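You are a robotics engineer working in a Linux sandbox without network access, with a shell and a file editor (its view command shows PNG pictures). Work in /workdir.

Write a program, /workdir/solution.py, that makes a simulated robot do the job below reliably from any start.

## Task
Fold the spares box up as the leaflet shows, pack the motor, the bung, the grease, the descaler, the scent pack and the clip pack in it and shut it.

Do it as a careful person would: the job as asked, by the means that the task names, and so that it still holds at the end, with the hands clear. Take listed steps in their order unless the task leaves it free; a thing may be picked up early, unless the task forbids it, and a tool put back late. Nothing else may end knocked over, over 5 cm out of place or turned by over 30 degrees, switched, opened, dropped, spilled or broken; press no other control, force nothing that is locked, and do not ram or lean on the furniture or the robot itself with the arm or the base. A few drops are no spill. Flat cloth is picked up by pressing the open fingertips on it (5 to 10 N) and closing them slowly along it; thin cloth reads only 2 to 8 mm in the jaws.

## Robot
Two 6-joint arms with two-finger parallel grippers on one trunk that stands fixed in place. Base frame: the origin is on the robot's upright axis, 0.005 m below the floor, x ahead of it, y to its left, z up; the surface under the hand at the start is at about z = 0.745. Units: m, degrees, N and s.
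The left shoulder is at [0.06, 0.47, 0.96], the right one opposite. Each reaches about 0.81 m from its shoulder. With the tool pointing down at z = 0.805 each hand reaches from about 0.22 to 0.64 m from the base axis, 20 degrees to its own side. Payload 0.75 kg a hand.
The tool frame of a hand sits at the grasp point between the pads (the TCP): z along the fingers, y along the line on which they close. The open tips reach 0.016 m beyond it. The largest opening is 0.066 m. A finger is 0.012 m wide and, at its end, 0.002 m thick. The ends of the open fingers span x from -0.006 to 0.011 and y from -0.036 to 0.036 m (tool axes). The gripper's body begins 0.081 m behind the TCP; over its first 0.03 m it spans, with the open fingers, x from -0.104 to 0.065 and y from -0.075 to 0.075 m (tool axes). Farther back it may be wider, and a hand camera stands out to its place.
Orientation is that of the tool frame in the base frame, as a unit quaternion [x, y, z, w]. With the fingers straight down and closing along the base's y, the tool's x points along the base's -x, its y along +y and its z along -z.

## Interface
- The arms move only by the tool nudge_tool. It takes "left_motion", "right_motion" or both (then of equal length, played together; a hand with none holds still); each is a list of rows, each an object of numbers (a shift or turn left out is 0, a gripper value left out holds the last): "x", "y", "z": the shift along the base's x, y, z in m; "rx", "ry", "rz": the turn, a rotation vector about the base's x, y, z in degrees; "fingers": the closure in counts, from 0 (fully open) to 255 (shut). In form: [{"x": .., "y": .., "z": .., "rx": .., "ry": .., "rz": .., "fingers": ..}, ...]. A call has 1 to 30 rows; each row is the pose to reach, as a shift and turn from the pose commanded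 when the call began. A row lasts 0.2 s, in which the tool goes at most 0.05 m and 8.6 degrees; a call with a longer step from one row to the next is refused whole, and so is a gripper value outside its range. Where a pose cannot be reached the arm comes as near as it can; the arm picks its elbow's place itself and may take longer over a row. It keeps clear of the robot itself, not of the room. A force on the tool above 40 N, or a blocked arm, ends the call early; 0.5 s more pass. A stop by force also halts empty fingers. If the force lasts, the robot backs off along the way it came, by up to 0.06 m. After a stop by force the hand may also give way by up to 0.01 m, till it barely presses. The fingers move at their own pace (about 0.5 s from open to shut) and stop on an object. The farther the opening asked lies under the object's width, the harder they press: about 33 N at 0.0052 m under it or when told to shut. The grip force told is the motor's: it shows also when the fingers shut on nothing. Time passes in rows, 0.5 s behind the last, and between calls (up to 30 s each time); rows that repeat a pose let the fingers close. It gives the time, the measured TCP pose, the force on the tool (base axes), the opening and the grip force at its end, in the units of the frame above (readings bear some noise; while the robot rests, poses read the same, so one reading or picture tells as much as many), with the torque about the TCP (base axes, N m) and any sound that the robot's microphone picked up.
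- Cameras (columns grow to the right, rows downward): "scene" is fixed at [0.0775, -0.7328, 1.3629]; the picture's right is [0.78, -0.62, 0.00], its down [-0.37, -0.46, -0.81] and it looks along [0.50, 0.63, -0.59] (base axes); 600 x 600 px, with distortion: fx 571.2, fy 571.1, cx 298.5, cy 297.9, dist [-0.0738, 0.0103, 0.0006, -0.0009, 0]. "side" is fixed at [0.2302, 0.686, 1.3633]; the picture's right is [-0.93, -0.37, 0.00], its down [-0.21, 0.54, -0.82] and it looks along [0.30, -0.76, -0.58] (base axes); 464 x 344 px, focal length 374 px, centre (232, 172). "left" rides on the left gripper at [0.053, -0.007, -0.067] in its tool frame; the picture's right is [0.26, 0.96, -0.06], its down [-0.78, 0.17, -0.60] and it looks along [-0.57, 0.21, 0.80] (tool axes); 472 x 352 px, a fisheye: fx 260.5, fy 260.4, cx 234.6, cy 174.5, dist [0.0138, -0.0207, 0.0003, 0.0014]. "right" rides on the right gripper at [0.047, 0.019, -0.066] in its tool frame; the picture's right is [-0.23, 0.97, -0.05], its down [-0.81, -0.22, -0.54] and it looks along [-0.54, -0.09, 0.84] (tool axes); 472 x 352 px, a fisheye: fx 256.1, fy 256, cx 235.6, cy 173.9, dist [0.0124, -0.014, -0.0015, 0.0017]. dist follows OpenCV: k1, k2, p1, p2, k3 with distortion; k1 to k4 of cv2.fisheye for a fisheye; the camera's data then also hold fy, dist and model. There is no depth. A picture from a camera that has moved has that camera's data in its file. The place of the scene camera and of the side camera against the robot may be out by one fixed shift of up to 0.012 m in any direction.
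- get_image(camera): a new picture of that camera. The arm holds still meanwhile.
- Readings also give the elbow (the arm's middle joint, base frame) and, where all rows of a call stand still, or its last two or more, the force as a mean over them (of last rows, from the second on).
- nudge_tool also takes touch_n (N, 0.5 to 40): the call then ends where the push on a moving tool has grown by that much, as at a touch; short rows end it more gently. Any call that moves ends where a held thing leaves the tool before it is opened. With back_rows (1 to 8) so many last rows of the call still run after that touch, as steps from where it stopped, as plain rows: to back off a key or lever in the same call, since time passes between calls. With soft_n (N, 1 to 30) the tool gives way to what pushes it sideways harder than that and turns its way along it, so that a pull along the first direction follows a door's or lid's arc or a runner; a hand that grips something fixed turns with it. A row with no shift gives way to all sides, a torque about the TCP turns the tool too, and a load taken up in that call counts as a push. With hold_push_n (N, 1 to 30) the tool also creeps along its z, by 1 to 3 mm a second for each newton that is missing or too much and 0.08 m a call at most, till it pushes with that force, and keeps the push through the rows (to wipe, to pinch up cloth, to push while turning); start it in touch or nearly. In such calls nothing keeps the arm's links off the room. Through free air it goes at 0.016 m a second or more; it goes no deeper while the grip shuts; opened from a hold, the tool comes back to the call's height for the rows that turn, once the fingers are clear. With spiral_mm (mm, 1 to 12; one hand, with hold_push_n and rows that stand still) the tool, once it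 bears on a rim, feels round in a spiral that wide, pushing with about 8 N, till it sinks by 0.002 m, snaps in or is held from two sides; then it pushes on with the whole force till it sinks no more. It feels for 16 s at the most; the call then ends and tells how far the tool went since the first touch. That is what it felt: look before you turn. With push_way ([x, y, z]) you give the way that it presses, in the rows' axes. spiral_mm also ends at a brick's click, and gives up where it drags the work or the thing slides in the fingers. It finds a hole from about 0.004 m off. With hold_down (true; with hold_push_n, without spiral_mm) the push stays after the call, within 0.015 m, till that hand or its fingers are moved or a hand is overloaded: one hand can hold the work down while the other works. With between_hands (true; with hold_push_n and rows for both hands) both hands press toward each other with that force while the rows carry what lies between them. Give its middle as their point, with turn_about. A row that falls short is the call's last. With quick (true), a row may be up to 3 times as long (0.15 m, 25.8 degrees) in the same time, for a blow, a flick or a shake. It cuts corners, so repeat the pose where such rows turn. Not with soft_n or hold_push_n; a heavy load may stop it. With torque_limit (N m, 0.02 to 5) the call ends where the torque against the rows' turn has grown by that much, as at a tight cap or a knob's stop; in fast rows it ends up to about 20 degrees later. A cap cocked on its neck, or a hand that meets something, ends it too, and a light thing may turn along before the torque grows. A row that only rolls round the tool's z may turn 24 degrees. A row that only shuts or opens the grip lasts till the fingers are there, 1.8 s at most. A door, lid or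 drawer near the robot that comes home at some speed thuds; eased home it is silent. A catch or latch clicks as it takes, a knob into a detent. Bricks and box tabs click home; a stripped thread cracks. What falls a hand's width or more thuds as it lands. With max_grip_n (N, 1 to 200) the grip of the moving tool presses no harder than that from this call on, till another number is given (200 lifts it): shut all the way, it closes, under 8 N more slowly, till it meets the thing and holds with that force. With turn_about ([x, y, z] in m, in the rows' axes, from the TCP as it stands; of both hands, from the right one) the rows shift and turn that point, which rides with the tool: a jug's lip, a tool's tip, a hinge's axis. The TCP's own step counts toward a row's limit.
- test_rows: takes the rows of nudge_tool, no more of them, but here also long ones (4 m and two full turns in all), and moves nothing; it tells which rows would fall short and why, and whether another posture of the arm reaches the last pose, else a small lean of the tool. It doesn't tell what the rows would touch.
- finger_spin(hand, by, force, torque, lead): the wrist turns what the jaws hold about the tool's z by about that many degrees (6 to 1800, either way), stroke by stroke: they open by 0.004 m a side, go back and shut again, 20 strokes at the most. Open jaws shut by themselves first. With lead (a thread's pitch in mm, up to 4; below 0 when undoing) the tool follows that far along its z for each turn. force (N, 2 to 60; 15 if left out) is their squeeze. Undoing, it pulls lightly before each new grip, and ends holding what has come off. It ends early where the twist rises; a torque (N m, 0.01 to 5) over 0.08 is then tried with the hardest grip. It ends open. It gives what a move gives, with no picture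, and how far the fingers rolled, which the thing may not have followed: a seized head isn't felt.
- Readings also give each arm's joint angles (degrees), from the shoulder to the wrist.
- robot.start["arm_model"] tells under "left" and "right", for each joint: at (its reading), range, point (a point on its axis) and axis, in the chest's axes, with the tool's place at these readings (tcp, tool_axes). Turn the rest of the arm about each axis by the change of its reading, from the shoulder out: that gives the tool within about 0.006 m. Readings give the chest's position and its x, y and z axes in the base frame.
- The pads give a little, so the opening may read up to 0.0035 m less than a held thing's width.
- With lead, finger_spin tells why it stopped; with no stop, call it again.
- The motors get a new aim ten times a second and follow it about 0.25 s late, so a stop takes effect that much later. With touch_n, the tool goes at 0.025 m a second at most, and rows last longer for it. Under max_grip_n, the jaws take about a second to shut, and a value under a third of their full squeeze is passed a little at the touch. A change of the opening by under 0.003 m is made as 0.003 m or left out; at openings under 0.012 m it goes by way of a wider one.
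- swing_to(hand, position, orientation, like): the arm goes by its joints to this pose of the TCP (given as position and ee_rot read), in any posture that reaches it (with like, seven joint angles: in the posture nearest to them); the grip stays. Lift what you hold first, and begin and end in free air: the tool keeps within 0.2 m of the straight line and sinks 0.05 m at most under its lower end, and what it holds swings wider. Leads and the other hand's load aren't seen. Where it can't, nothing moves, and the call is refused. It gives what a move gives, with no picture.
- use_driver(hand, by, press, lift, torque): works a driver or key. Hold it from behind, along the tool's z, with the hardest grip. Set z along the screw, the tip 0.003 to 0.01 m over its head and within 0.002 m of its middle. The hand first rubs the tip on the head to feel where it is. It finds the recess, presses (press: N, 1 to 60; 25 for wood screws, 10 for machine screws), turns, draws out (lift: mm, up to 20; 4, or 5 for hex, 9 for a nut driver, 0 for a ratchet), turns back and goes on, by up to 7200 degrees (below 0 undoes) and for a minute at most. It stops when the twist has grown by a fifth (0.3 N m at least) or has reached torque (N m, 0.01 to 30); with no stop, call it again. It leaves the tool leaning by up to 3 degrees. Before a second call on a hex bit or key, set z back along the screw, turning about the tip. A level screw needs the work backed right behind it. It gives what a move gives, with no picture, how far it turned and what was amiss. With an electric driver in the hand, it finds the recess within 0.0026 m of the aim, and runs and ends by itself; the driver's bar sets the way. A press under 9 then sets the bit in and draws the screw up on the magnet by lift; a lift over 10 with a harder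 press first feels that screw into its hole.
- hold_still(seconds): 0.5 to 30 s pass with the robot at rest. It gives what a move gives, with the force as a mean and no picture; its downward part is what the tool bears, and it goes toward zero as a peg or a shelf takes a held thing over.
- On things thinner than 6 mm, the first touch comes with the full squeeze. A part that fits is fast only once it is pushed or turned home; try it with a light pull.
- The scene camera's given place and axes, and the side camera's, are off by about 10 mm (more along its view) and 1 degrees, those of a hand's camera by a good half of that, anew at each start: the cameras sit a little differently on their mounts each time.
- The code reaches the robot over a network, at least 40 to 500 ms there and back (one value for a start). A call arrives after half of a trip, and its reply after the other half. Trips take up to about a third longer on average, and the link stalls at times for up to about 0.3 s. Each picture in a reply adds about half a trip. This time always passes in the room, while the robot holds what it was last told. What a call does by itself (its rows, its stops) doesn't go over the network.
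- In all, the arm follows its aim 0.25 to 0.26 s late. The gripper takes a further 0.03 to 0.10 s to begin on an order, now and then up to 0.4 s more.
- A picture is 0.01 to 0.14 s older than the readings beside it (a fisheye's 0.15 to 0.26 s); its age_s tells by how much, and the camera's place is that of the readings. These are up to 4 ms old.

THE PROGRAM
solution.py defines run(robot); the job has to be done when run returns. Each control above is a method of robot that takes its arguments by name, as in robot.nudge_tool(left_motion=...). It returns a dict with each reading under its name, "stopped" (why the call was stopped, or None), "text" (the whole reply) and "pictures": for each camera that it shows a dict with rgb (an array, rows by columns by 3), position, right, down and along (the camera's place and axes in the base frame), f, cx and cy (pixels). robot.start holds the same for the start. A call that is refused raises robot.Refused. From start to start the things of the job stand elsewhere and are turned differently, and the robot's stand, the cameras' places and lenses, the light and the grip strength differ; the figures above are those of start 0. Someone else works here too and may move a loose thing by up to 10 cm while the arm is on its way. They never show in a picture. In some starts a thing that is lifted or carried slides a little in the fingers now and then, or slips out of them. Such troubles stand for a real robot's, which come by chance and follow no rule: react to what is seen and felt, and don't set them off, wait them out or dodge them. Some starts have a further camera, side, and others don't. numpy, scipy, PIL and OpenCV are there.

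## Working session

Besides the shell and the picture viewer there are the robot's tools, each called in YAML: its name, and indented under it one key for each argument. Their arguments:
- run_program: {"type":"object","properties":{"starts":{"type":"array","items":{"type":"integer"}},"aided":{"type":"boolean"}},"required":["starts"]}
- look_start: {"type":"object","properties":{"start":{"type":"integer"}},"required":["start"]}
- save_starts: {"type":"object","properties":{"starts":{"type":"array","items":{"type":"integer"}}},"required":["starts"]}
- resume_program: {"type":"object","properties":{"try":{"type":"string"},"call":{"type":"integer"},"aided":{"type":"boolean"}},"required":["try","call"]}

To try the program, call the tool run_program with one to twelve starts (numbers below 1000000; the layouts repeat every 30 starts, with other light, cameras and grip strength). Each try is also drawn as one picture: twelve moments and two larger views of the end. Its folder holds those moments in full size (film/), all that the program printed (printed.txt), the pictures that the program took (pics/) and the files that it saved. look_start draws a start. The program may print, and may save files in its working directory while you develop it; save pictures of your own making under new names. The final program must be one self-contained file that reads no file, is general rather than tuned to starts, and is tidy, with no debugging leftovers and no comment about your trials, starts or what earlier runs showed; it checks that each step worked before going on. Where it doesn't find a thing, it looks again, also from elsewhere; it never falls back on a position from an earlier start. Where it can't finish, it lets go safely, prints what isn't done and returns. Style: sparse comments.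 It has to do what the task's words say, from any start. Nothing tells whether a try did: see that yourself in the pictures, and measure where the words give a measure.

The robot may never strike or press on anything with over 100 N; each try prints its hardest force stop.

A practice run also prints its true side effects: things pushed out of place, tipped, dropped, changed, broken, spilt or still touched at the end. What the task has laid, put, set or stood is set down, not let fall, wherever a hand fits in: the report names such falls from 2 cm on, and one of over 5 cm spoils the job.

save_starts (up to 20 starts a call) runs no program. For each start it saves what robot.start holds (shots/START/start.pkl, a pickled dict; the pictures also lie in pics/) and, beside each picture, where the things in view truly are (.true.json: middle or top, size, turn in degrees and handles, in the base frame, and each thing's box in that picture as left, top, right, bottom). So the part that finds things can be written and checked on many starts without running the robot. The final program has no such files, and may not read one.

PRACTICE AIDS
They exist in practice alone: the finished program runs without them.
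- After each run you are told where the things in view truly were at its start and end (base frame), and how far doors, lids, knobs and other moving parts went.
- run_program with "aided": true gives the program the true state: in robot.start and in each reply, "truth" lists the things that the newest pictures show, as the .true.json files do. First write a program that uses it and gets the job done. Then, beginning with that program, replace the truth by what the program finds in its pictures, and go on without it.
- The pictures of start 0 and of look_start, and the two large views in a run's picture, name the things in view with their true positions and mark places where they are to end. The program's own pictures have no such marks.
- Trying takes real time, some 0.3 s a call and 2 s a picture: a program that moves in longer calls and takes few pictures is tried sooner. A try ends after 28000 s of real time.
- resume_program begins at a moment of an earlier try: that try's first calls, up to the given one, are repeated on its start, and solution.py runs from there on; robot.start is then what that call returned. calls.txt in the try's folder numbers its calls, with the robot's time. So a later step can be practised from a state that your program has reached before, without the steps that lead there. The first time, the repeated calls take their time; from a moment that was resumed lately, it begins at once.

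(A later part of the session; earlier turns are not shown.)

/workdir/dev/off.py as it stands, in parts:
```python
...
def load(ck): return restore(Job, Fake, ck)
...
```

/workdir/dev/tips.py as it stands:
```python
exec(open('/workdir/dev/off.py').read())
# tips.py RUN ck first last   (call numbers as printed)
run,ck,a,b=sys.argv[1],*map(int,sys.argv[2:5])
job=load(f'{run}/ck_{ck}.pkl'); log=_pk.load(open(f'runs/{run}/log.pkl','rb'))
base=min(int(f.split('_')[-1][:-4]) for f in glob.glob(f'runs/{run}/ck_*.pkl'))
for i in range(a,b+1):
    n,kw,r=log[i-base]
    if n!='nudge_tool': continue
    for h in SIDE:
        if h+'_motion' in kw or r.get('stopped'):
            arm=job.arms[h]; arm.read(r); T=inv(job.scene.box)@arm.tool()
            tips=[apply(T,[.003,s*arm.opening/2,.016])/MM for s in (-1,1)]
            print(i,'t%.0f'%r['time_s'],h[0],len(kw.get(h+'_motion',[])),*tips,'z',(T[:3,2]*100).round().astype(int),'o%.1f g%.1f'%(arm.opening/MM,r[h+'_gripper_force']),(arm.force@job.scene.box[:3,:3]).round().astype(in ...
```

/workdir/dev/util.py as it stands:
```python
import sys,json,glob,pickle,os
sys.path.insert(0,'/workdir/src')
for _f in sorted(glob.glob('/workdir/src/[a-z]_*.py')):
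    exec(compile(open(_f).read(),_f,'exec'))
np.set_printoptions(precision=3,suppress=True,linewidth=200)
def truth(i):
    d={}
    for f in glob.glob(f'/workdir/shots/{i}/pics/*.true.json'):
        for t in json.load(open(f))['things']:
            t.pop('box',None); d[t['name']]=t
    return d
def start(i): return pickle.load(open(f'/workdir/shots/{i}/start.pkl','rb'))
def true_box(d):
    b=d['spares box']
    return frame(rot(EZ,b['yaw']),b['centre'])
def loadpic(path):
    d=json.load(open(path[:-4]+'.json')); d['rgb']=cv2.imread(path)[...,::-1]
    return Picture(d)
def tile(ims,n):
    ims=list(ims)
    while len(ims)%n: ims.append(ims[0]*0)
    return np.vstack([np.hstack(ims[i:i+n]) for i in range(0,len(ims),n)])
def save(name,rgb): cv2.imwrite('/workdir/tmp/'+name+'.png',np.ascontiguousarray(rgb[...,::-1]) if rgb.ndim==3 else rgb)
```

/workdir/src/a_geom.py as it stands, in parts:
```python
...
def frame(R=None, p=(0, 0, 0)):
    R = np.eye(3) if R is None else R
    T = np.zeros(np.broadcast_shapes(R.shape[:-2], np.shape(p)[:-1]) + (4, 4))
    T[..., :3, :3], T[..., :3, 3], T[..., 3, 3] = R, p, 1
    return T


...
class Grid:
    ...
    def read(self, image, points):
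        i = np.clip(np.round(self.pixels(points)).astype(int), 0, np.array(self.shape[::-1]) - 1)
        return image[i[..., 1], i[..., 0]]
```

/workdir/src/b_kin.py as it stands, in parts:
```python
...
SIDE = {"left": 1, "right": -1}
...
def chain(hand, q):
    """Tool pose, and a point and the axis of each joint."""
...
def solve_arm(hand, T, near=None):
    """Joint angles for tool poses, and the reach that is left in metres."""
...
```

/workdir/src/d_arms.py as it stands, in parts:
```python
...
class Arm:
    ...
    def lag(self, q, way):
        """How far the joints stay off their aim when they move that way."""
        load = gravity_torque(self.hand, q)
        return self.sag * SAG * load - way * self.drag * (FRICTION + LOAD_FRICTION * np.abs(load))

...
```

```bash
cd /workdir && cat dev/off.py dev/vw.py dev/ed.py; python3 dev/tips.py 061_start16 137 138 152; python3 - <<'P'
import pickle
log=pickle.load(open('/workdir/runs/061_start16/log.pkl','rb'))
for i in (143,144,145): print(log[i][2]['left_joint angles'], log[i][2]['left_force'], log[i][2]['left_wrist_torque'])
for r in log[145][1]['left_motion']: print({k:round(v,4) for k,v in r.items()})
P
```

```text
exec(open('/workdir/dev/util.py').read())
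for _f in ('harness','trace','why'): exec(open(f'/workdir/dev/{_f}.py').read())
np.set_printoptions(precision=1,suppress=True,linewidth=200)
class Fake: start=start(21); n=0
def load(ck): return restore(Job, Fake, ck)
def looks(run,first=0,last=99999):
    _register()
    return [dict(_pk.load(open(f,'rb')),n=int(f[-8:-4]),run=run) for f in sorted(glob.glob(f'/workdir/runs/{run}/look_*.pkl')) if first<=int(f[-8:-4])<=last]
def wire(im,p,box,angles,colour=(255,255,0),k=1):
    F=panel_frames(angles)
    for name,(_,_,_,o) in PANELS.items():
        rim=np.linspace(o,np.roll(o,-1,0),6,endpoint=False,axis=1).reshape(-1,2)
        uv=(p.project(apply(box@F[name],np.insert(rim,2,0,1)))+.5)*k-.5
        cv2.polylines(im,[np.round(uv*16).astype(np.int32)],True,colour,1,cv2.LINE_AA,4)
    return im
exec(open('/workdir/dev/off.py').read())
ims=[]
for a in sys.argv[1:]:
    run,ns=a.split(':')
    for n in ns.split(','):
      for l in looks(run,int(n.split('-')[0]),int(n.split('-')[-1])):
        im=l['picture'].rgb.copy(); cv2.putText(im,'%d %s %s'%(l['n'],l['stack'][-1],l['stack'][-1]=='view' and [brief(x) for x in l['names'] or []]),(4,14),0,.5,(255,255,0),1); ims.append(cv2.resize(im,(400,300),interpolation=cv2.INTER_AREA))
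save('a',tile(ims,4))
def sub(path, a, b, n=1):
    path='/workdir/'+path; s=open(path).read(); assert a in s, (path, a); open(path,'w').write(s.replace(a,b) if n==0 else s.replace(a,b,n))
def cut(path, a, b, new=''):
    path='/workdir/'+path; s=open(path).read(); i=s.index(a); j=s.index(b,i+1) if b else len(s); open(path,'w').write(s[:i]+new+s[j:]); return s[i:j]
138 t285 r 17 [ 122.4 -413.3  244.3] [  56.5 -416.6  243.4] z [ -1  42 -91] o66.0 g0.0 [5 2 0] 
139 t289 l 19 [-117.4  284.2   11.6] [-117.4  284.2   11.6] z [ -5 -34 -94] o0.0 g18.2 [1 0 2] 
143 t290 l 3 [-116.6  284.9    1.1] [-116.6  284.9    1.1] z [ -6 -34 -94] o0.0 g18.0 [-11   3  23] 
144 t292 l 4 [-116.7  285.     1.1] [-116.7  285.     1.1] z [ -6 -34 -94] o0.0 g18.1 [-4  0 15] 
145 t293 l 20 [-113.8  283.2    3. ] [-113.8  283.2    3. ] z [ -5 -35 -94] o0.0 g0.1 [ 2 -1  2] stopped in row 4 (left hand): the force on the tool passed i
145 t293 r 0 [ 122.3 -413.3  244.3] [  56.4 -416.7  243.3] z [ -1  42 -91] o66.0 g0.1 [-1  1  0] stopped in row 4 (left hand): the force on the tool passed i
146 t295 l 3 [-121.4  283.3   13.4] [-121.4  283.3   13.4] z [ -7 -33 -94] o0.0 g0.0 [ 4  1 -5] 
150 t296 l 3 [-117.7  284.     1.5] [-117.7  284.     1.5] z [ -6 -34 -94] o0.0 g0.4 [-9  3 21] 
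151 t298 l 4 [-118.2  284.4    1.4] [-118.2  284.4    1.4] z [ -6 -34 -94] o0.0 g0.1 [-2  2 13] 
152 t299 l 20 [-117.1  281.2    2.5] [-118.3  283.9    1.6] z [ -6 -34 -94] o3.1 g0.1 [0 0 3] stopped in row 4 (left hand): the force on the tool passed i
152 t299 r 0 [ 122.4 -413.3  244.4] [  56.5 -416.7  243.4] z [ -1  42 -91] o66.0 g0.0 [-1  0  0] stopped in row 4 (left hand): the force on the tool passed i
[3.0, 21.8, 0.0, 138.6, 41.5, 31.8, -25.0] [-9.8, 4.9, 23.0] [0.12, 0.0, 0.0]
[3.0, 21.8, 0.0, 138.6, 41.5, 31.9, -25.3] [-4.3, 1.0, 15.3] [0.0, -0.02, 0.05]
[3.2, 21.5, 0.0, 138.4, 41.9, 32.1, -22.9] [1.7, -0.9, 2.0] [0.03, 0.07, -0.02]
{'x': 0.0053, 'y': -0.01, 'z': 0.0002, 'rx': -0.1691, 'ry': -0.2936, 'rz': 0.7405}
{'x': 0.0054, 'y': -0.0185, 'z': 0.0, 'rx': -0.1643, 'ry': -0.3115, 'rz': 0.8193}
{'x': 0.0049, 'y': -0.0261, 'z': 0.0001, 'rx': -0.2256, 'ry': -0.2647, 'rz': 0.7986}
{'x': 0.0043, 'y': -0.0338, 'z': 0.0003, 'rx': -0.2866, 'ry': -0.2166, 'rz': 0.7759}
{'x': 0.0038, 'y': -0.0414, 'z': 0.0004, 'rx': -0.347, 'ry': -0.1675, 'rz': 0.7514}
{'x': 0.0032, 'y': -0.0491, 'z': 0.0005, 'rx': -0.4069, 'ry': -0.1171, 'rz': 0.7248}
{'x': 0.003, 'y': -0.0566, 'z': 0.0007, 'rx': -0.4585, 'ry': -0.1048, 'rz': 0.725}
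{'x': 0.0029, 'y': -0.0642, 'z': 0.0009, 'rx': -0.5106, 'ry': -0.0917, 'rz': 0.7251}
{'x': 0.0027, 'y': -0.0718, 'z': 0.0011, 'rx': -0.5631, 'ry': -0.0777, 'rz': 0.7251}
{'x': 0.0025, 'y': -0.0793, 'z': 0.0013, 'rx': -0.6159, 'ry': -0.0629, 'rz': 0.7251}
{'x': 0.0026, 'y': -0.0869, 'z': 0.0015, 'rx': -0.6697, 'ry': -0.0481, 'rz': 0.7243}
{'x': 0.0026, 'y': -0.0944, 'z': 0.0017, 'rx': -0.7236, 'ry': -0.0324, 'rz': 0.7235}
{'x': 0.0026, 'y': -0.102, 'z': 0.0019, 'rx': -0.7777, 'ry': -0.0159, 'rz': 0.7227}
{'x': 0.0026, 'y': -0.1095, 'z': 0.0021, 'rx': -0.8318, 'ry': 0.0015, 'rz': 0.7217}
{'x': 0.0028, 'y': -0.1171, 'z': 0.0023, 'rx': -0.8866, 'ry': 0.0188, 'rz': 0.7199}
{'x': 0.0028, 'y': -0.1237, 'z': 0.0023, 'rx': -0.7176, 'ry': -0.0724, 'rz': 0.1722}
{'x': 0.003, 'y': -0.1312, 'z': 0.0025, 'rx': -0.7705, 'ry': -0.0602, 'rz': 0.1723}
{'x': 0.0032, 'y': -0.1388, 'z': 0.0027, 'rx': -0.8233, 'ry': -0.0474, 'rz': 0.1723}
{'x': 0.0032, 'y': -0.1388, 'z': 0.0027, 'rx': -0.8233, 'ry': -0.0474, 'rz': 0.1723}
{'x': 0.0032, 'y': -0.1388, 'z': 0.0027, 'rx': -0.8233, 'ry': -0.0474, 'rz': 0.1723}
```

```bash
cd /workdir && python3 dev/tips.py 061_start11 243 244 254;  python3 dev/tips.py 061_start11 276 277 287; echo; python3 dev/tips.py 061_start11 189 190 231; python3 dev/tips.py 061_start11 151 152 177
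```

```text
244 t559 r 19 [-82.7 -53.7  30.3] [-148.5  -53.1   30.6] z [  0  34 -94] o65.8 g0.1 [0 2 3] 
245 t560 r 2 [-82.6 -53.4  29.4] [-148.4  -52.5   29.8] z [  0  34 -94] o65.8 g0.0 [-2 -6  3] 
246 t561 r 2 [-83.6 -49.   32.3] [-149.4  -49.    32. ] z [  0  34 -94] o65.8 g0.1 [-2 -7  2] 
247 t563 r 2 [-82.7 -52.4  29.1] [-148.5  -52.1   29.3] z [  0  34 -94] o65.8 g0.1 [0 1 2] 
248 t568 r 22 [-40.9 -42.3  31.7] [-106.9  -45.4   33.3] z [ -4  33 -94] o66.1 g0.6 [-22 -12   8] 
249 t569 r 3 [-35.7 -41.8  31.7] [-101.7  -44.7   33. ] z [ -3  33 -94] o66.1 g0.8 [-24 -11   6] 
250 t572 r 11 [-63.1 -58.8  43.2] [-128.9  -58.1   43.3] z [  0  34 -94] o65.8 g0.0 [ 4  6 -4] 
251 t576 r 15 [-95.2 -63.1 141.3] [-134.5  -11.3  151.5] z [-16   7 -98] o65.8 g0.1 [-4 -9  0] 
277 t623 r 13 [-72.3 -53.7  43.8] [-138.1  -52.9   43.8] z [  0  34 -94] o65.8 g0.1 [0 2 3] 
278 t624 r 2 [-72.7 -52.4  44.2] [-138.5  -52.2   43.9] z [  0  35 -94] o65.8 g0.0 [-1 -3  1] 
279 t626 r 2 [-76.9 -50.7  44.2] [-142.7  -50.9   44.1] z [  0  34 -94] o65.8 g0.0 [-4 -4  1] 
280 t627 r 2 [-74.6 -49.4  46.2] [-140.4  -49.3   46.5] z [  0  34 -94] o65.8 g0.1 [-4 -4  2] 
281 t632 r 19 [-40.2 -42.6  30.5] [-106.2  -45.5   32.4] z [ -4  32 -95] o66.1 g1.7 [-24 -13   8] 
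282 t633 r 3 [-39.4 -42.7  30.8] [-105.5  -45.4   32.7] z [ -4  33 -94] o66.1 g1.3 [-24 -11  10] 
283 t636 r 13 [-61.8 -60.9  43.5] [-127.6  -59.9   43.7] z [  0  34 -94] o65.8 g0.0 [ 4  6 -5] 
284 t640 r 13 [-84.7 -71.5 140.1] [-133.1  -28.4  151.3] z [-15   9 -98] o65.8 g0.0 [ 0 -1 -3] 

190 t458 r 24 [-116.2 -147.8   10.7] [-117.2  -83.    21.9] z [ -5  17 -98] o65.8 g0.0 [ 4  5 -4] 
191 t459 r 2 [-119.  -144.6   11.4] [-121.2  -79.8   22.5] z [ -5  17 -98] o65.8 g0.1 [-3 -6  2] 
192 t460 r 2 [-115.7 -145.    11.4] [-116.8  -80.2   22.6] z [ -5  17 -98] o65.8 g0.2 [-4 -4  2] 
193 t461 r 2 [-115.4 -142.8   12.8] [-116.3  -78.    24.2] z [ -5  17 -98] o65.8 g0.0 [ 3  3 -4] 
194 t463 r 4 [-117.1 -145.2   -1.1] [-118.4  -80.4   10.2] z [ -5  17 -98] o65.8 g0.3 [ 1 -1 14] 
195 t464 r 4 [-117.  -144.9   -1. ] [-117.7  -80.4   10.5] z [ -5  17 -98] o65.5 g0.0 [ 0  1 11] 
196 t466 r 4 [-116.5 -145.1   -1.2] [-116.9  -79.9    9.2] z [ -6  16 -99] o66.0 g0.8 [ -6 -20  18] 
197 t468 r 4 [-116.5 -144.9   -1.2] [-116.9  -79.8    9.2] z [ -6  16 -99] o66.0 g1.2 [-1 -9 13] 
198 t472 r 16 [-120.4 -126.7   31.2] [-122.3  -62.2   44.3] z [ -4  20 -98] o65.8 g0.1 [ 0 -2 -5] 
199 t474 r 6 [-116.3 -154.1   24.5] [-117.3  -89.2   35.5] z [ -5  17 -98] o65.8 g0.1 [ 2  7 -5] 
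200 t476 r 8 [-122.7 -159.4  112.9] [-147.6 -102.7  135.2] z [-14  31 -94] o65.8 g0.0 [ 3  6 -2] 
204 t480 r 8 [-117.6 -144.7   11.2] [-118.5  -79.9   22.7] z [ -5  17 -98] o65.8 g0.1 [-2 -6  2] 
205 t481 r 2 [-115.1 -143.1   11.4] [-116.6  -78.4   22.9] z [ -4  17 -98] o65.8 g0.0 [-3 -6  2] 
206 t482 r 2 [-117.4 -142.4   12.4] [-118.8  -77.6   23.8] z [ -5  17 -98] o65.8 g0.1 [ 1  2 -4] 
207 t484 r 2 [-119.2 -149.1   10.2] [-120.7  -84.1   20.8] z [ -6  16 -99] o65.8 g0.0 [ 3  5 -3] 
208 t485 r 3 [-117.6 -145.8   -0.9] [-118.9  -80.8   10.5] z [ -5  17 -98] o66.0 g1.0 [-4 -8 13] 
209 t487 r 4 [-117.4 -145.6   -0.9] [-118.3  -81.3   10.8] z [ -5  18 -98] o65.4 g0.2 [ 1  3 12] 
210 t488 r 4 [-117.4 -145.4   -1.1] [-117.5  -80.2    9.2] z [ -6  16 -99] o66.0 g0.9 [ -7 -20  20] 
211 t490 r 4 [-117.4 -145.2   -0.9] [-117.6  -80.     9.4] z [ -6  16 -99] o66.0 g0.7 [-1 -9 12] 
212 t494 r 16 [-121.2 -126.7   32.1] [-123.   -62.2   45. ] z [ -4  20 -98] o65.8 g0.1 [ 0 -2 -4] 
213 t496 r 6 [-115.7 -153.3   25.4] [-116.8  -88.4   36.4] z [ -5  17 -98] o65.8 g0.0 [ 2  7 -4] 
214 t499 r 9 [-120.4 -156.9  114.5] [-145.5 -100.4  137. ] z [-14  31 -94] o65.8 g0.0 [ 3  6 -2] 
218 t502 r 8 [-116.3 -145.3    9.2] [-117.4  -80.5   20.6] z [ -5  17 -98] o65.8 g0.1 [-2 -6  2] 
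219 t504 r 2 [-114.8 -141.9   12. ] [-116.2  -77.2   23.8] z [ -4  18 -98] o65.8 g0.0 [ 3  2 -4] 
220 t505 r 2 [-117.8 -145.1   12.1] [-120.2  -80.2   22.8] z [ -5  16 -99] o65.8 g0.0 [ 0 -2 -2] 
221 t506 r 2 [-116.9 -147.1    9.9] [-118.1  -82.3   21.1] z [ -5  17 -98] o65.8 g0.1 [ 2  5 -4] 
222 t508 r 3 [-116.5 -145.8   -0.9] [-117.3  -80.8   10.6] z [ -5  17 -98] o66.0 g0.5 [ -6 -11  13] 
223 t509 r 4 [-116.3 -145.5   -0.9] [-116.7  -81.1   11.1] z [ -5  18 -98] o65.5 g0.1 [ 1  3 14] 
224 t511 r 4 [-116.6 -145.9   -0.9] [-116.7  -80.7    9.5] z [ -6  16 -99] o66.0 g0.8 [ -6 -21  18] 
225 t512 r 4 [-119.  -137.3   -0.9] [-119.3  -72.6   11. ] z [ -5  18 -98] o65.8 g0.2 [-2 -3  0] 
226 t516 r 16 [-119.3 -130.4   27.6] [-119.9  -65.4   38.6] z [ -5  17 -98] o66.0 g1.4 [  0 -12  -1] 
227 t518 r 5 [-119.7 -145.2   27. ] [-120.8  -80.4   37.9] z [ -5  17 -98] o65.8 g0.1 [ 3  7 -4] 
228 t521 r 9 [-121.9 -159.1  114. ] [-147.  -102.7  136.7] z [-14  31 -94] o65.8 g0.1 [ 3  6 -2] 
152 t372 r 30 [  33.8 -322.8  227.9] [ -22.1 -290.   239.4] z [  5  41 -91] o65.8 g0.0 [6 4 0] 
153 t374 r 8 [  12.6 -354.1  243.1] [ -52.8 -347.1  243.2] z [  4  42 -91] o65.8 g0.1 [6 2 1] 
154 t381 l 28 [ 0.3 17.4 19.1] [ 0.3 17.4 19.1] z [ 64 -42 -64] o0.0 g25.5 [-3  5  4] 
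158 t384 l 3 [ 2.  17.6  6.4] [ 2.  17.6  6.4] z [ 65 -42 -64] o0.0 g26.0 [-4  4  6] 
159 t385 l 4 [ 2.  17.4  6.2] [ 2.  17.4  6.2] z [ 64 -42 -65] o0.0 g26.0 [ 4  1 26] 
160 t389 r 15 [  94.3 -162.6  112.7] [  51.1 -199.8   79.8] z [ 38  33 -87] o65.8 g0.1 [-5 -4  1] 
164 t397 r 28 [ 121.9 -145.2   13.1] [118.7 -80.6  25. ] z [ 29  19 -94] o65.8 g0.0 [-6 -7  2] 
165 t398 r 2 [ 118.5 -144.    14.1] [115.8 -79.2  25.4] z [ 29  18 -94] o65.8 g0.0 [-6 -5  2] 
166 t399 r 2 [ 121.7 -147.8   12.2] [118.9 -83.1  23.9] z [ 29  18 -94] o65.8 g0.0 [0 1 3] 
167 t401 r 2 [ 121.  -146.8   12.6] [118.4 -82.1  24.3] z [ 29  18 -94] o65.8 g0.1 [-6 -6  2] 
168 t402 r 3 [ 121.3 -145.1    0.9] [118.9 -80.4  12.9] z [ 29  18 -94] o65.8 g0.3 [-8 -7  5] 
169 t404 r 4 [ 122.5 -144.     0.6] [120.  -79.8  12.7] z [ 29  19 -94] o65.4 g0.2 [3 4 6] 
170 t405 r 4 [ 122.5 -141.3    0.5] [120.  -76.4  11.8] z [ 29  18 -94] o66.0 g1.1 [ -7 -12  10] 
171 t407 r 4 [ 120.8 -135.9    0.4] [118.  -71.   12.2] z [ 30  18 -94] o66.0 g0.8 [ 1 -3  1] 
172 t411 r 16 [ 120.3 -126.8   32.7] [116.9 -62.   44.2] z [ 30  18 -94] o66.0 g0.4 [ 0 -9  0] 
173 t413 r 5 [ 119.6 -145.7   26.1] [116.9 -80.9  37.3] z [ 29  17 -94] o65.8 g0.1 [ 6  8 -4] 
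174 t416 r 13 [  26.8 -150.4  109.7] [ -28.4 -120.3   90.4] z [ 34   2 -94] o65.8 g0.0 [ 5  7 -3] 
```

View /workdir/runs/061_start11/film.png

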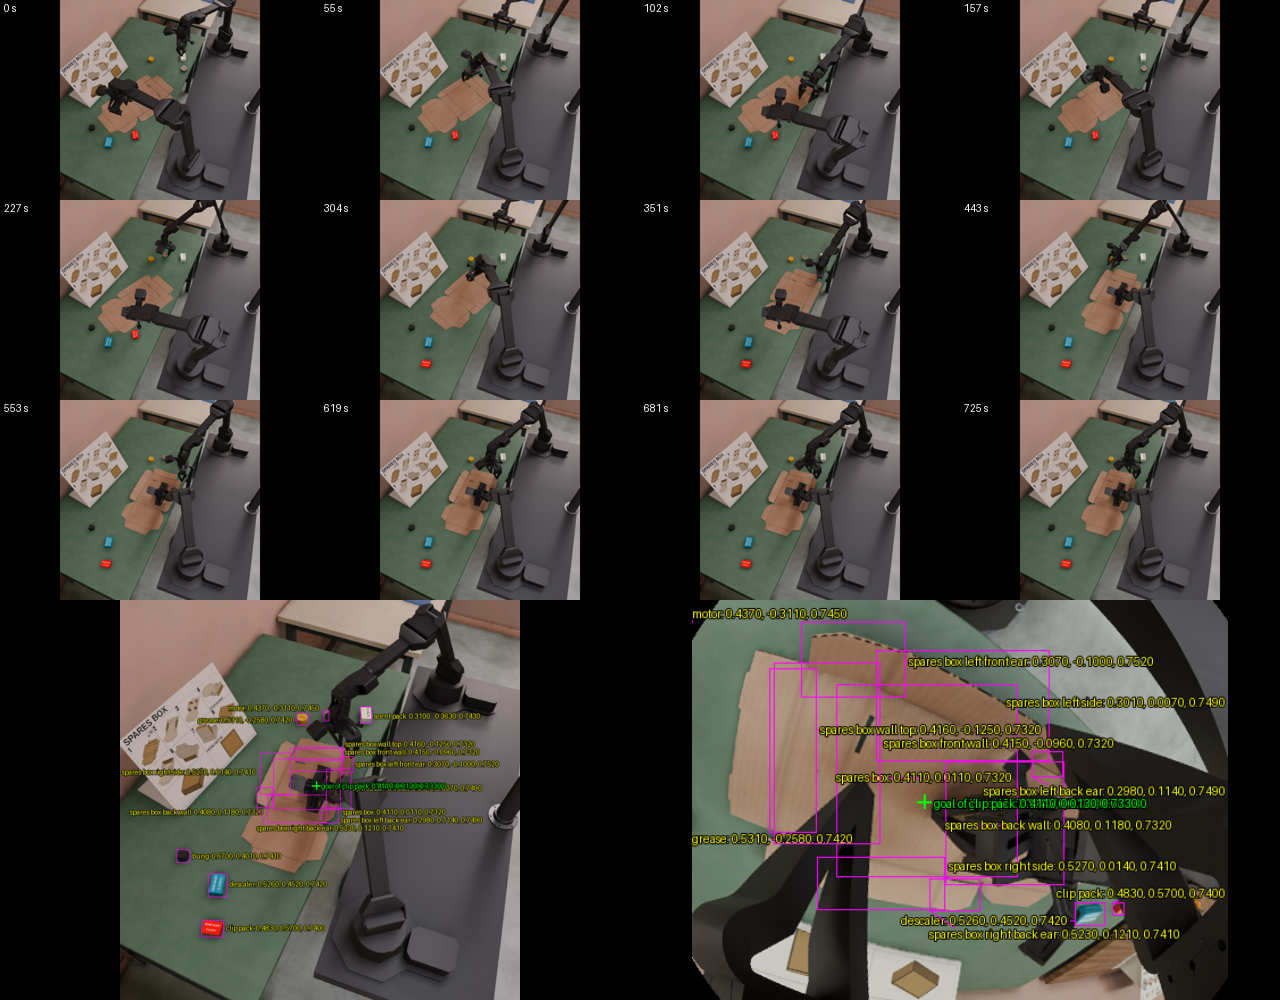

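```bash
cd /workdir && cat > dev/lagan.py <<'P'
exec(open('/workdir/dev/off.py').read())
np.set_printoptions(precision=2,suppress=True,linewidth=200)
def series(run):
    log=_pk.load(open(f'runs/{run}/log.pkl','rb'))
    cks=sorted(int(f.split('_')[-1][:-4]) for f in glob.glob(f'runs/{run}/ck_*.pkl')); base=cks[0]
    out=[]
    for a,b in zip(cks[1:],cks[2:]):
        job=load(f'{run}/ck_{a}.pkl')
        for i in range(a+1,b+1):
            n,kw,r=log[i-base]
            if n!='nudge_tool': continue
            if r.get('stopped'): break
            for h in SIDE:
                if h+'_motion' in kw:
                    arm=job.arms[h]; q0,t0=arm.q.copy(),arm.told.copy(); O=chain(h,arm.told)[0]; ts=[t0]
                    for row in kw[h+'_motion']:
                        T=frame(cv2.Rodrigues(np.radians([row['rx'],row['ry'],row['rz']]))[0]@O[:3,:3],O[:3,3]+[row['x'],row['y'],row['z']])
                        ts.append(solve_arm(h,T,ts[-1])[0])
                    arm.told=ts[-1]; arm.read(r)
                    out.append(dict(i=i,h=h,n=len(ts)-1,q0=q0,q=arm.q.copy(),t0=t0,t=arm.told.copy(),fing='fingers' in kw[h+'_motion'][0],mid=arm.lag(arm.q,0),fr=arm.lag(arm.q,0)-arm.lag(arm.q,1),same=len(ts)==3 and np.abs(ts[1]-ts[2]).max()<1e-7,arm=arm))
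    return out,job
if __name__=='__main__':
  for run in sys.argv[1:]:
    out,job=series(run)
    for h in SIDE:
        S=[o for o in out if o['h']==h and o['same'] and not o['fing']]
        if not S: continue
        dq=np.degrees([o['q']-o['q0'] for o in S]); lag=np.degrees([o['t']-o['q']+o['mid'] for o in S]); fr=np.degrees([o['fr'] for o in S])
        print(run,h,len(S),'drag',job.arms[h].drag,'fr',fr.mean(0))
        for s in (1,-1):
            m=s*dq>0.08
            print('   ',s,'lag',np.array([lag[m[:,j],j].mean() if m[:,j].any() else 0 for j in range(6)]),'sd',np.array([lag[m[:,j],j].std() if m[:,j].any() else 0 for j in range(6)]),m.sum(0))
        m=abs(dq)<0.03
        print('    stuck max',np.array([abs(lag[m[:,j],j]).max() if m[:,j].any() else 0 for j in range(6)]))
P
python3 dev/lagan.py 061_start11 060_start0 060_start2; python3 - <<'P'
import sys; sys.argv=['x']; __name__='x'
exec(open('/workdir/dev/lagan.py').read())
out,job=series('061_start11')
for o in out:
    if o['i'] in (190,191,192,193,204,205,206,207,218,219,220,221): print(o['i'],o['n'],'dt',np.degrees(o['t']-o['t0']),'dq',np.degrees(o['q']-o['q0']),'lag',np.degrees(o['t']-o['q']+o['mid']))
P
```

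```text
061_start11 left 7 drag [1.06 1.08 1.64 0.   0.   1.15] fr [0.32 0.63 0.51 0.   0.   0.51]
    1 lag [ 0.46  0.99 -0.46 -0.18  0.86  0.62] sd [0.   0.   0.   0.57 0.54 0.49] [1 1 1 4 5 4]
    -1 lag [-0.46 -0.42 -1.04 -0.19  0.59 -0.01] sd [0.04 0.14 0.31 0.51 0.39 0.39] [4 2 5 2 2 3]
    stuck max [0.51 0.52 0.   0.52 0.   0.  ]
061_start11 right 42 drag [1.71 0.82 1.44 0.19 1.85 1.27] fr [0.37 0.62 0.54 0.01 0.07 0.33]
    1 lag [ 0.65  0.63  0.09 -0.17  0.51  0.01] sd [0.18 0.1  0.4  0.46 0.25 0.38] [19  6 10 22 24 16]
    -1 lag [ 0.02 -0.79 -0.7  -0.14  0.48 -0.43] sd [0.17 0.33 0.24 0.35 0.28 0.37] [10 10 23 17 11 21]
    stuck max [0.92 1.   0.84 0.08 0.65 0.59]
060_start0 left 33 drag [1.26 0.97 1.16 0.73 2.01 1.25] fr [0.18 0.72 0.39 0.05 0.1  0.37]
    1 lag [ 0.31  0.67  0.49 -0.09 -0.07  0.24] sd [0.11 0.23 0.4  0.54 0.23 0.49] [ 9  9 14 10 12 15]
    -1 lag [-0.02 -0.66 -0.32 -0.03 -0.02 -0.03] sd [0.04 0.24 0.29 0.51 0.3  0.5 ] [ 3  9 10 14 15 14]
    stuck max [0.48 1.58 1.13 0.54 0.39 0.65]
060_start0 right 46 drag [1.73 1.03 0.91 1.02 1.97 1.58] fr [0.33 0.76 0.35 0.12 0.11 0.53]
    1 lag [ 0.25  0.75  0.52 -0.08  0.09  0.28] sd [0.18 0.37 0.3  0.48 0.38 0.5 ] [ 7  9 17 19 20 16]
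    -1 lag [-0.35 -0.78 -0.11 -0.13  0.06 -0.39] sd [0.09 0.16 0.56 0.4  0.44 0.39] [12 17 17 20 18 21]
    stuck max [0.49 0.97 0.5  0.88 0.77 1.18]
060_start2 left 19 drag [1.81 1.   1.18 1.88 1.48 1.03] fr [0.33 0.75 0.49 0.11 0.13 0.18]
    1 lag [ 0.29  0.43  0.6  -0.2   0.15  0.23] sd [0.16 0.08 0.31 0.28 0.45 0.26] [ 3  4 11  8  7 10]
    -1 lag [-0.34 -0.75  0.05 -0.43  0.12  0.25] sd [0.11 0.11 0.35 0.34 0.43 0.23] [ 6  8  6 10  9  5]
    stuck max [0.54 1.01 0.   0.18 0.49 0.71]
060_start2 right 24 drag [1.14 0.99 1.23 0.43 1.06 1.43] fr [0.22 0.72 0.44 0.01 0.13 0.3 ]
    1 lag [ 0.75  0.52  0.45  0.1  -0.08  0.11] sd [0.16 0.11 0.14 0.28 0.19 0.2 ] [13  4  7  9  8  9]
    -1 lag [-0.15 -0.73 -0.06  0.19 -0.02 -0.41] sd [0.   0.14 0.33 0.36 0.12 0.28] [ 1  7  6 13  9 11]
    stuck max [0.73 1.06 0.52 0.38 0.45 0.82]
190 24 dt [  24.88  -20.88   60.54  -16.47  -33.88 -105.65] dq [  24.47  -18.95   58.05  -15.8   -33.3  -105.4 ] lag [ 0.87 -0.54 -0.1  -0.61  0.5   0.12]
191 2 dt [ 0.49  1.24 -1.11 -0.61  0.12  0.6 ] dq [ 0.84 -0.   -0.22 -0.8   0.    0.5 ] lag [ 0.53  0.71 -0.98 -0.42  0.62  0.23]
192 2 dt [-1.24  0.13 -0.46  0.61  0.57 -0.56] dq [-0.69  0.24 -0.48  0.6   0.5  -0.2 ] lag [-0.01  0.6  -0.96 -0.41  0.7  -0.13]
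193 2 dt [ 0.72 -1.3   0.02  0.    0.07  0.56] dq [-0.   -0.02 -0.34  0.3   0.2   0.  ] lag [ 0.71 -0.67 -0.59 -0.71  0.57  0.43]
204 8 dt [  4.75  19.32  -6.71 -11.71 -10.79  33.6 ] dq [  4.06  18.44  -6.11 -11.1  -10.9   32.6 ] lag [ 0.48  0.74 -1.03 -0.51  0.7   0.18]
205 2 dt [ 0.09  0.1  -0.48 -0.51  0.12 -0.62] dq [ 0.01  0.19 -0.49 -0.6   0.1   0.  ] lag [ 0.56  0.65 -1.02 -0.42  0.72 -0.44]
206 2 dt [ 0.08 -1.31  0.01  0.52  0.67 -0.15] dq [ 0.16 -0.05 -0.14  0.4   0.5   0.  ] lag [ 0.48 -0.61 -0.87 -0.3   0.89 -0.59]
207 2 dt [-0.92 -0.04  1.51 -0.02  0.17 -0.15] dq [-0.29 -0.1   0.89  0.2   0.1  -0.6 ] lag [-0.14 -0.55 -0.26 -0.52  0.97 -0.15]
218 8 dt [  4.74  19.31  -6.69 -11.72 -10.77  33.62] dq [  3.94  18.63  -5.65 -10.9  -11.1   32.1 ] lag [ 0.71  0.33 -0.82 -0.72  0.61  0.79]
219 2 dt [ 0.32 -1.21 -0.26 -0.71  0.1   0.45] dq [ 0.28 -0.28 -0.29 -0.7  -0.2   0.6 ] lag [ 0.76 -0.59 -0.77 -0.73  0.91  0.63]
220 2 dt [ 0.04 -0.02  0.03 -0.01  0.87 -1.1 ] dq [ 0.2   0.   -0.03 -0.4   1.2  -0.2 ] lag [ 0.6  -0.62 -0.71 -0.34  0.59 -0.27]
221 2 dt [-1.11 -0.02  1.28  0.77 -0.95  0.05] dq [-0.46 -0.06  0.81  0.9  -1.2  -0.3 ] lag [-0.06 -0.59 -0.26 -0.47  0.83  0.08]
```

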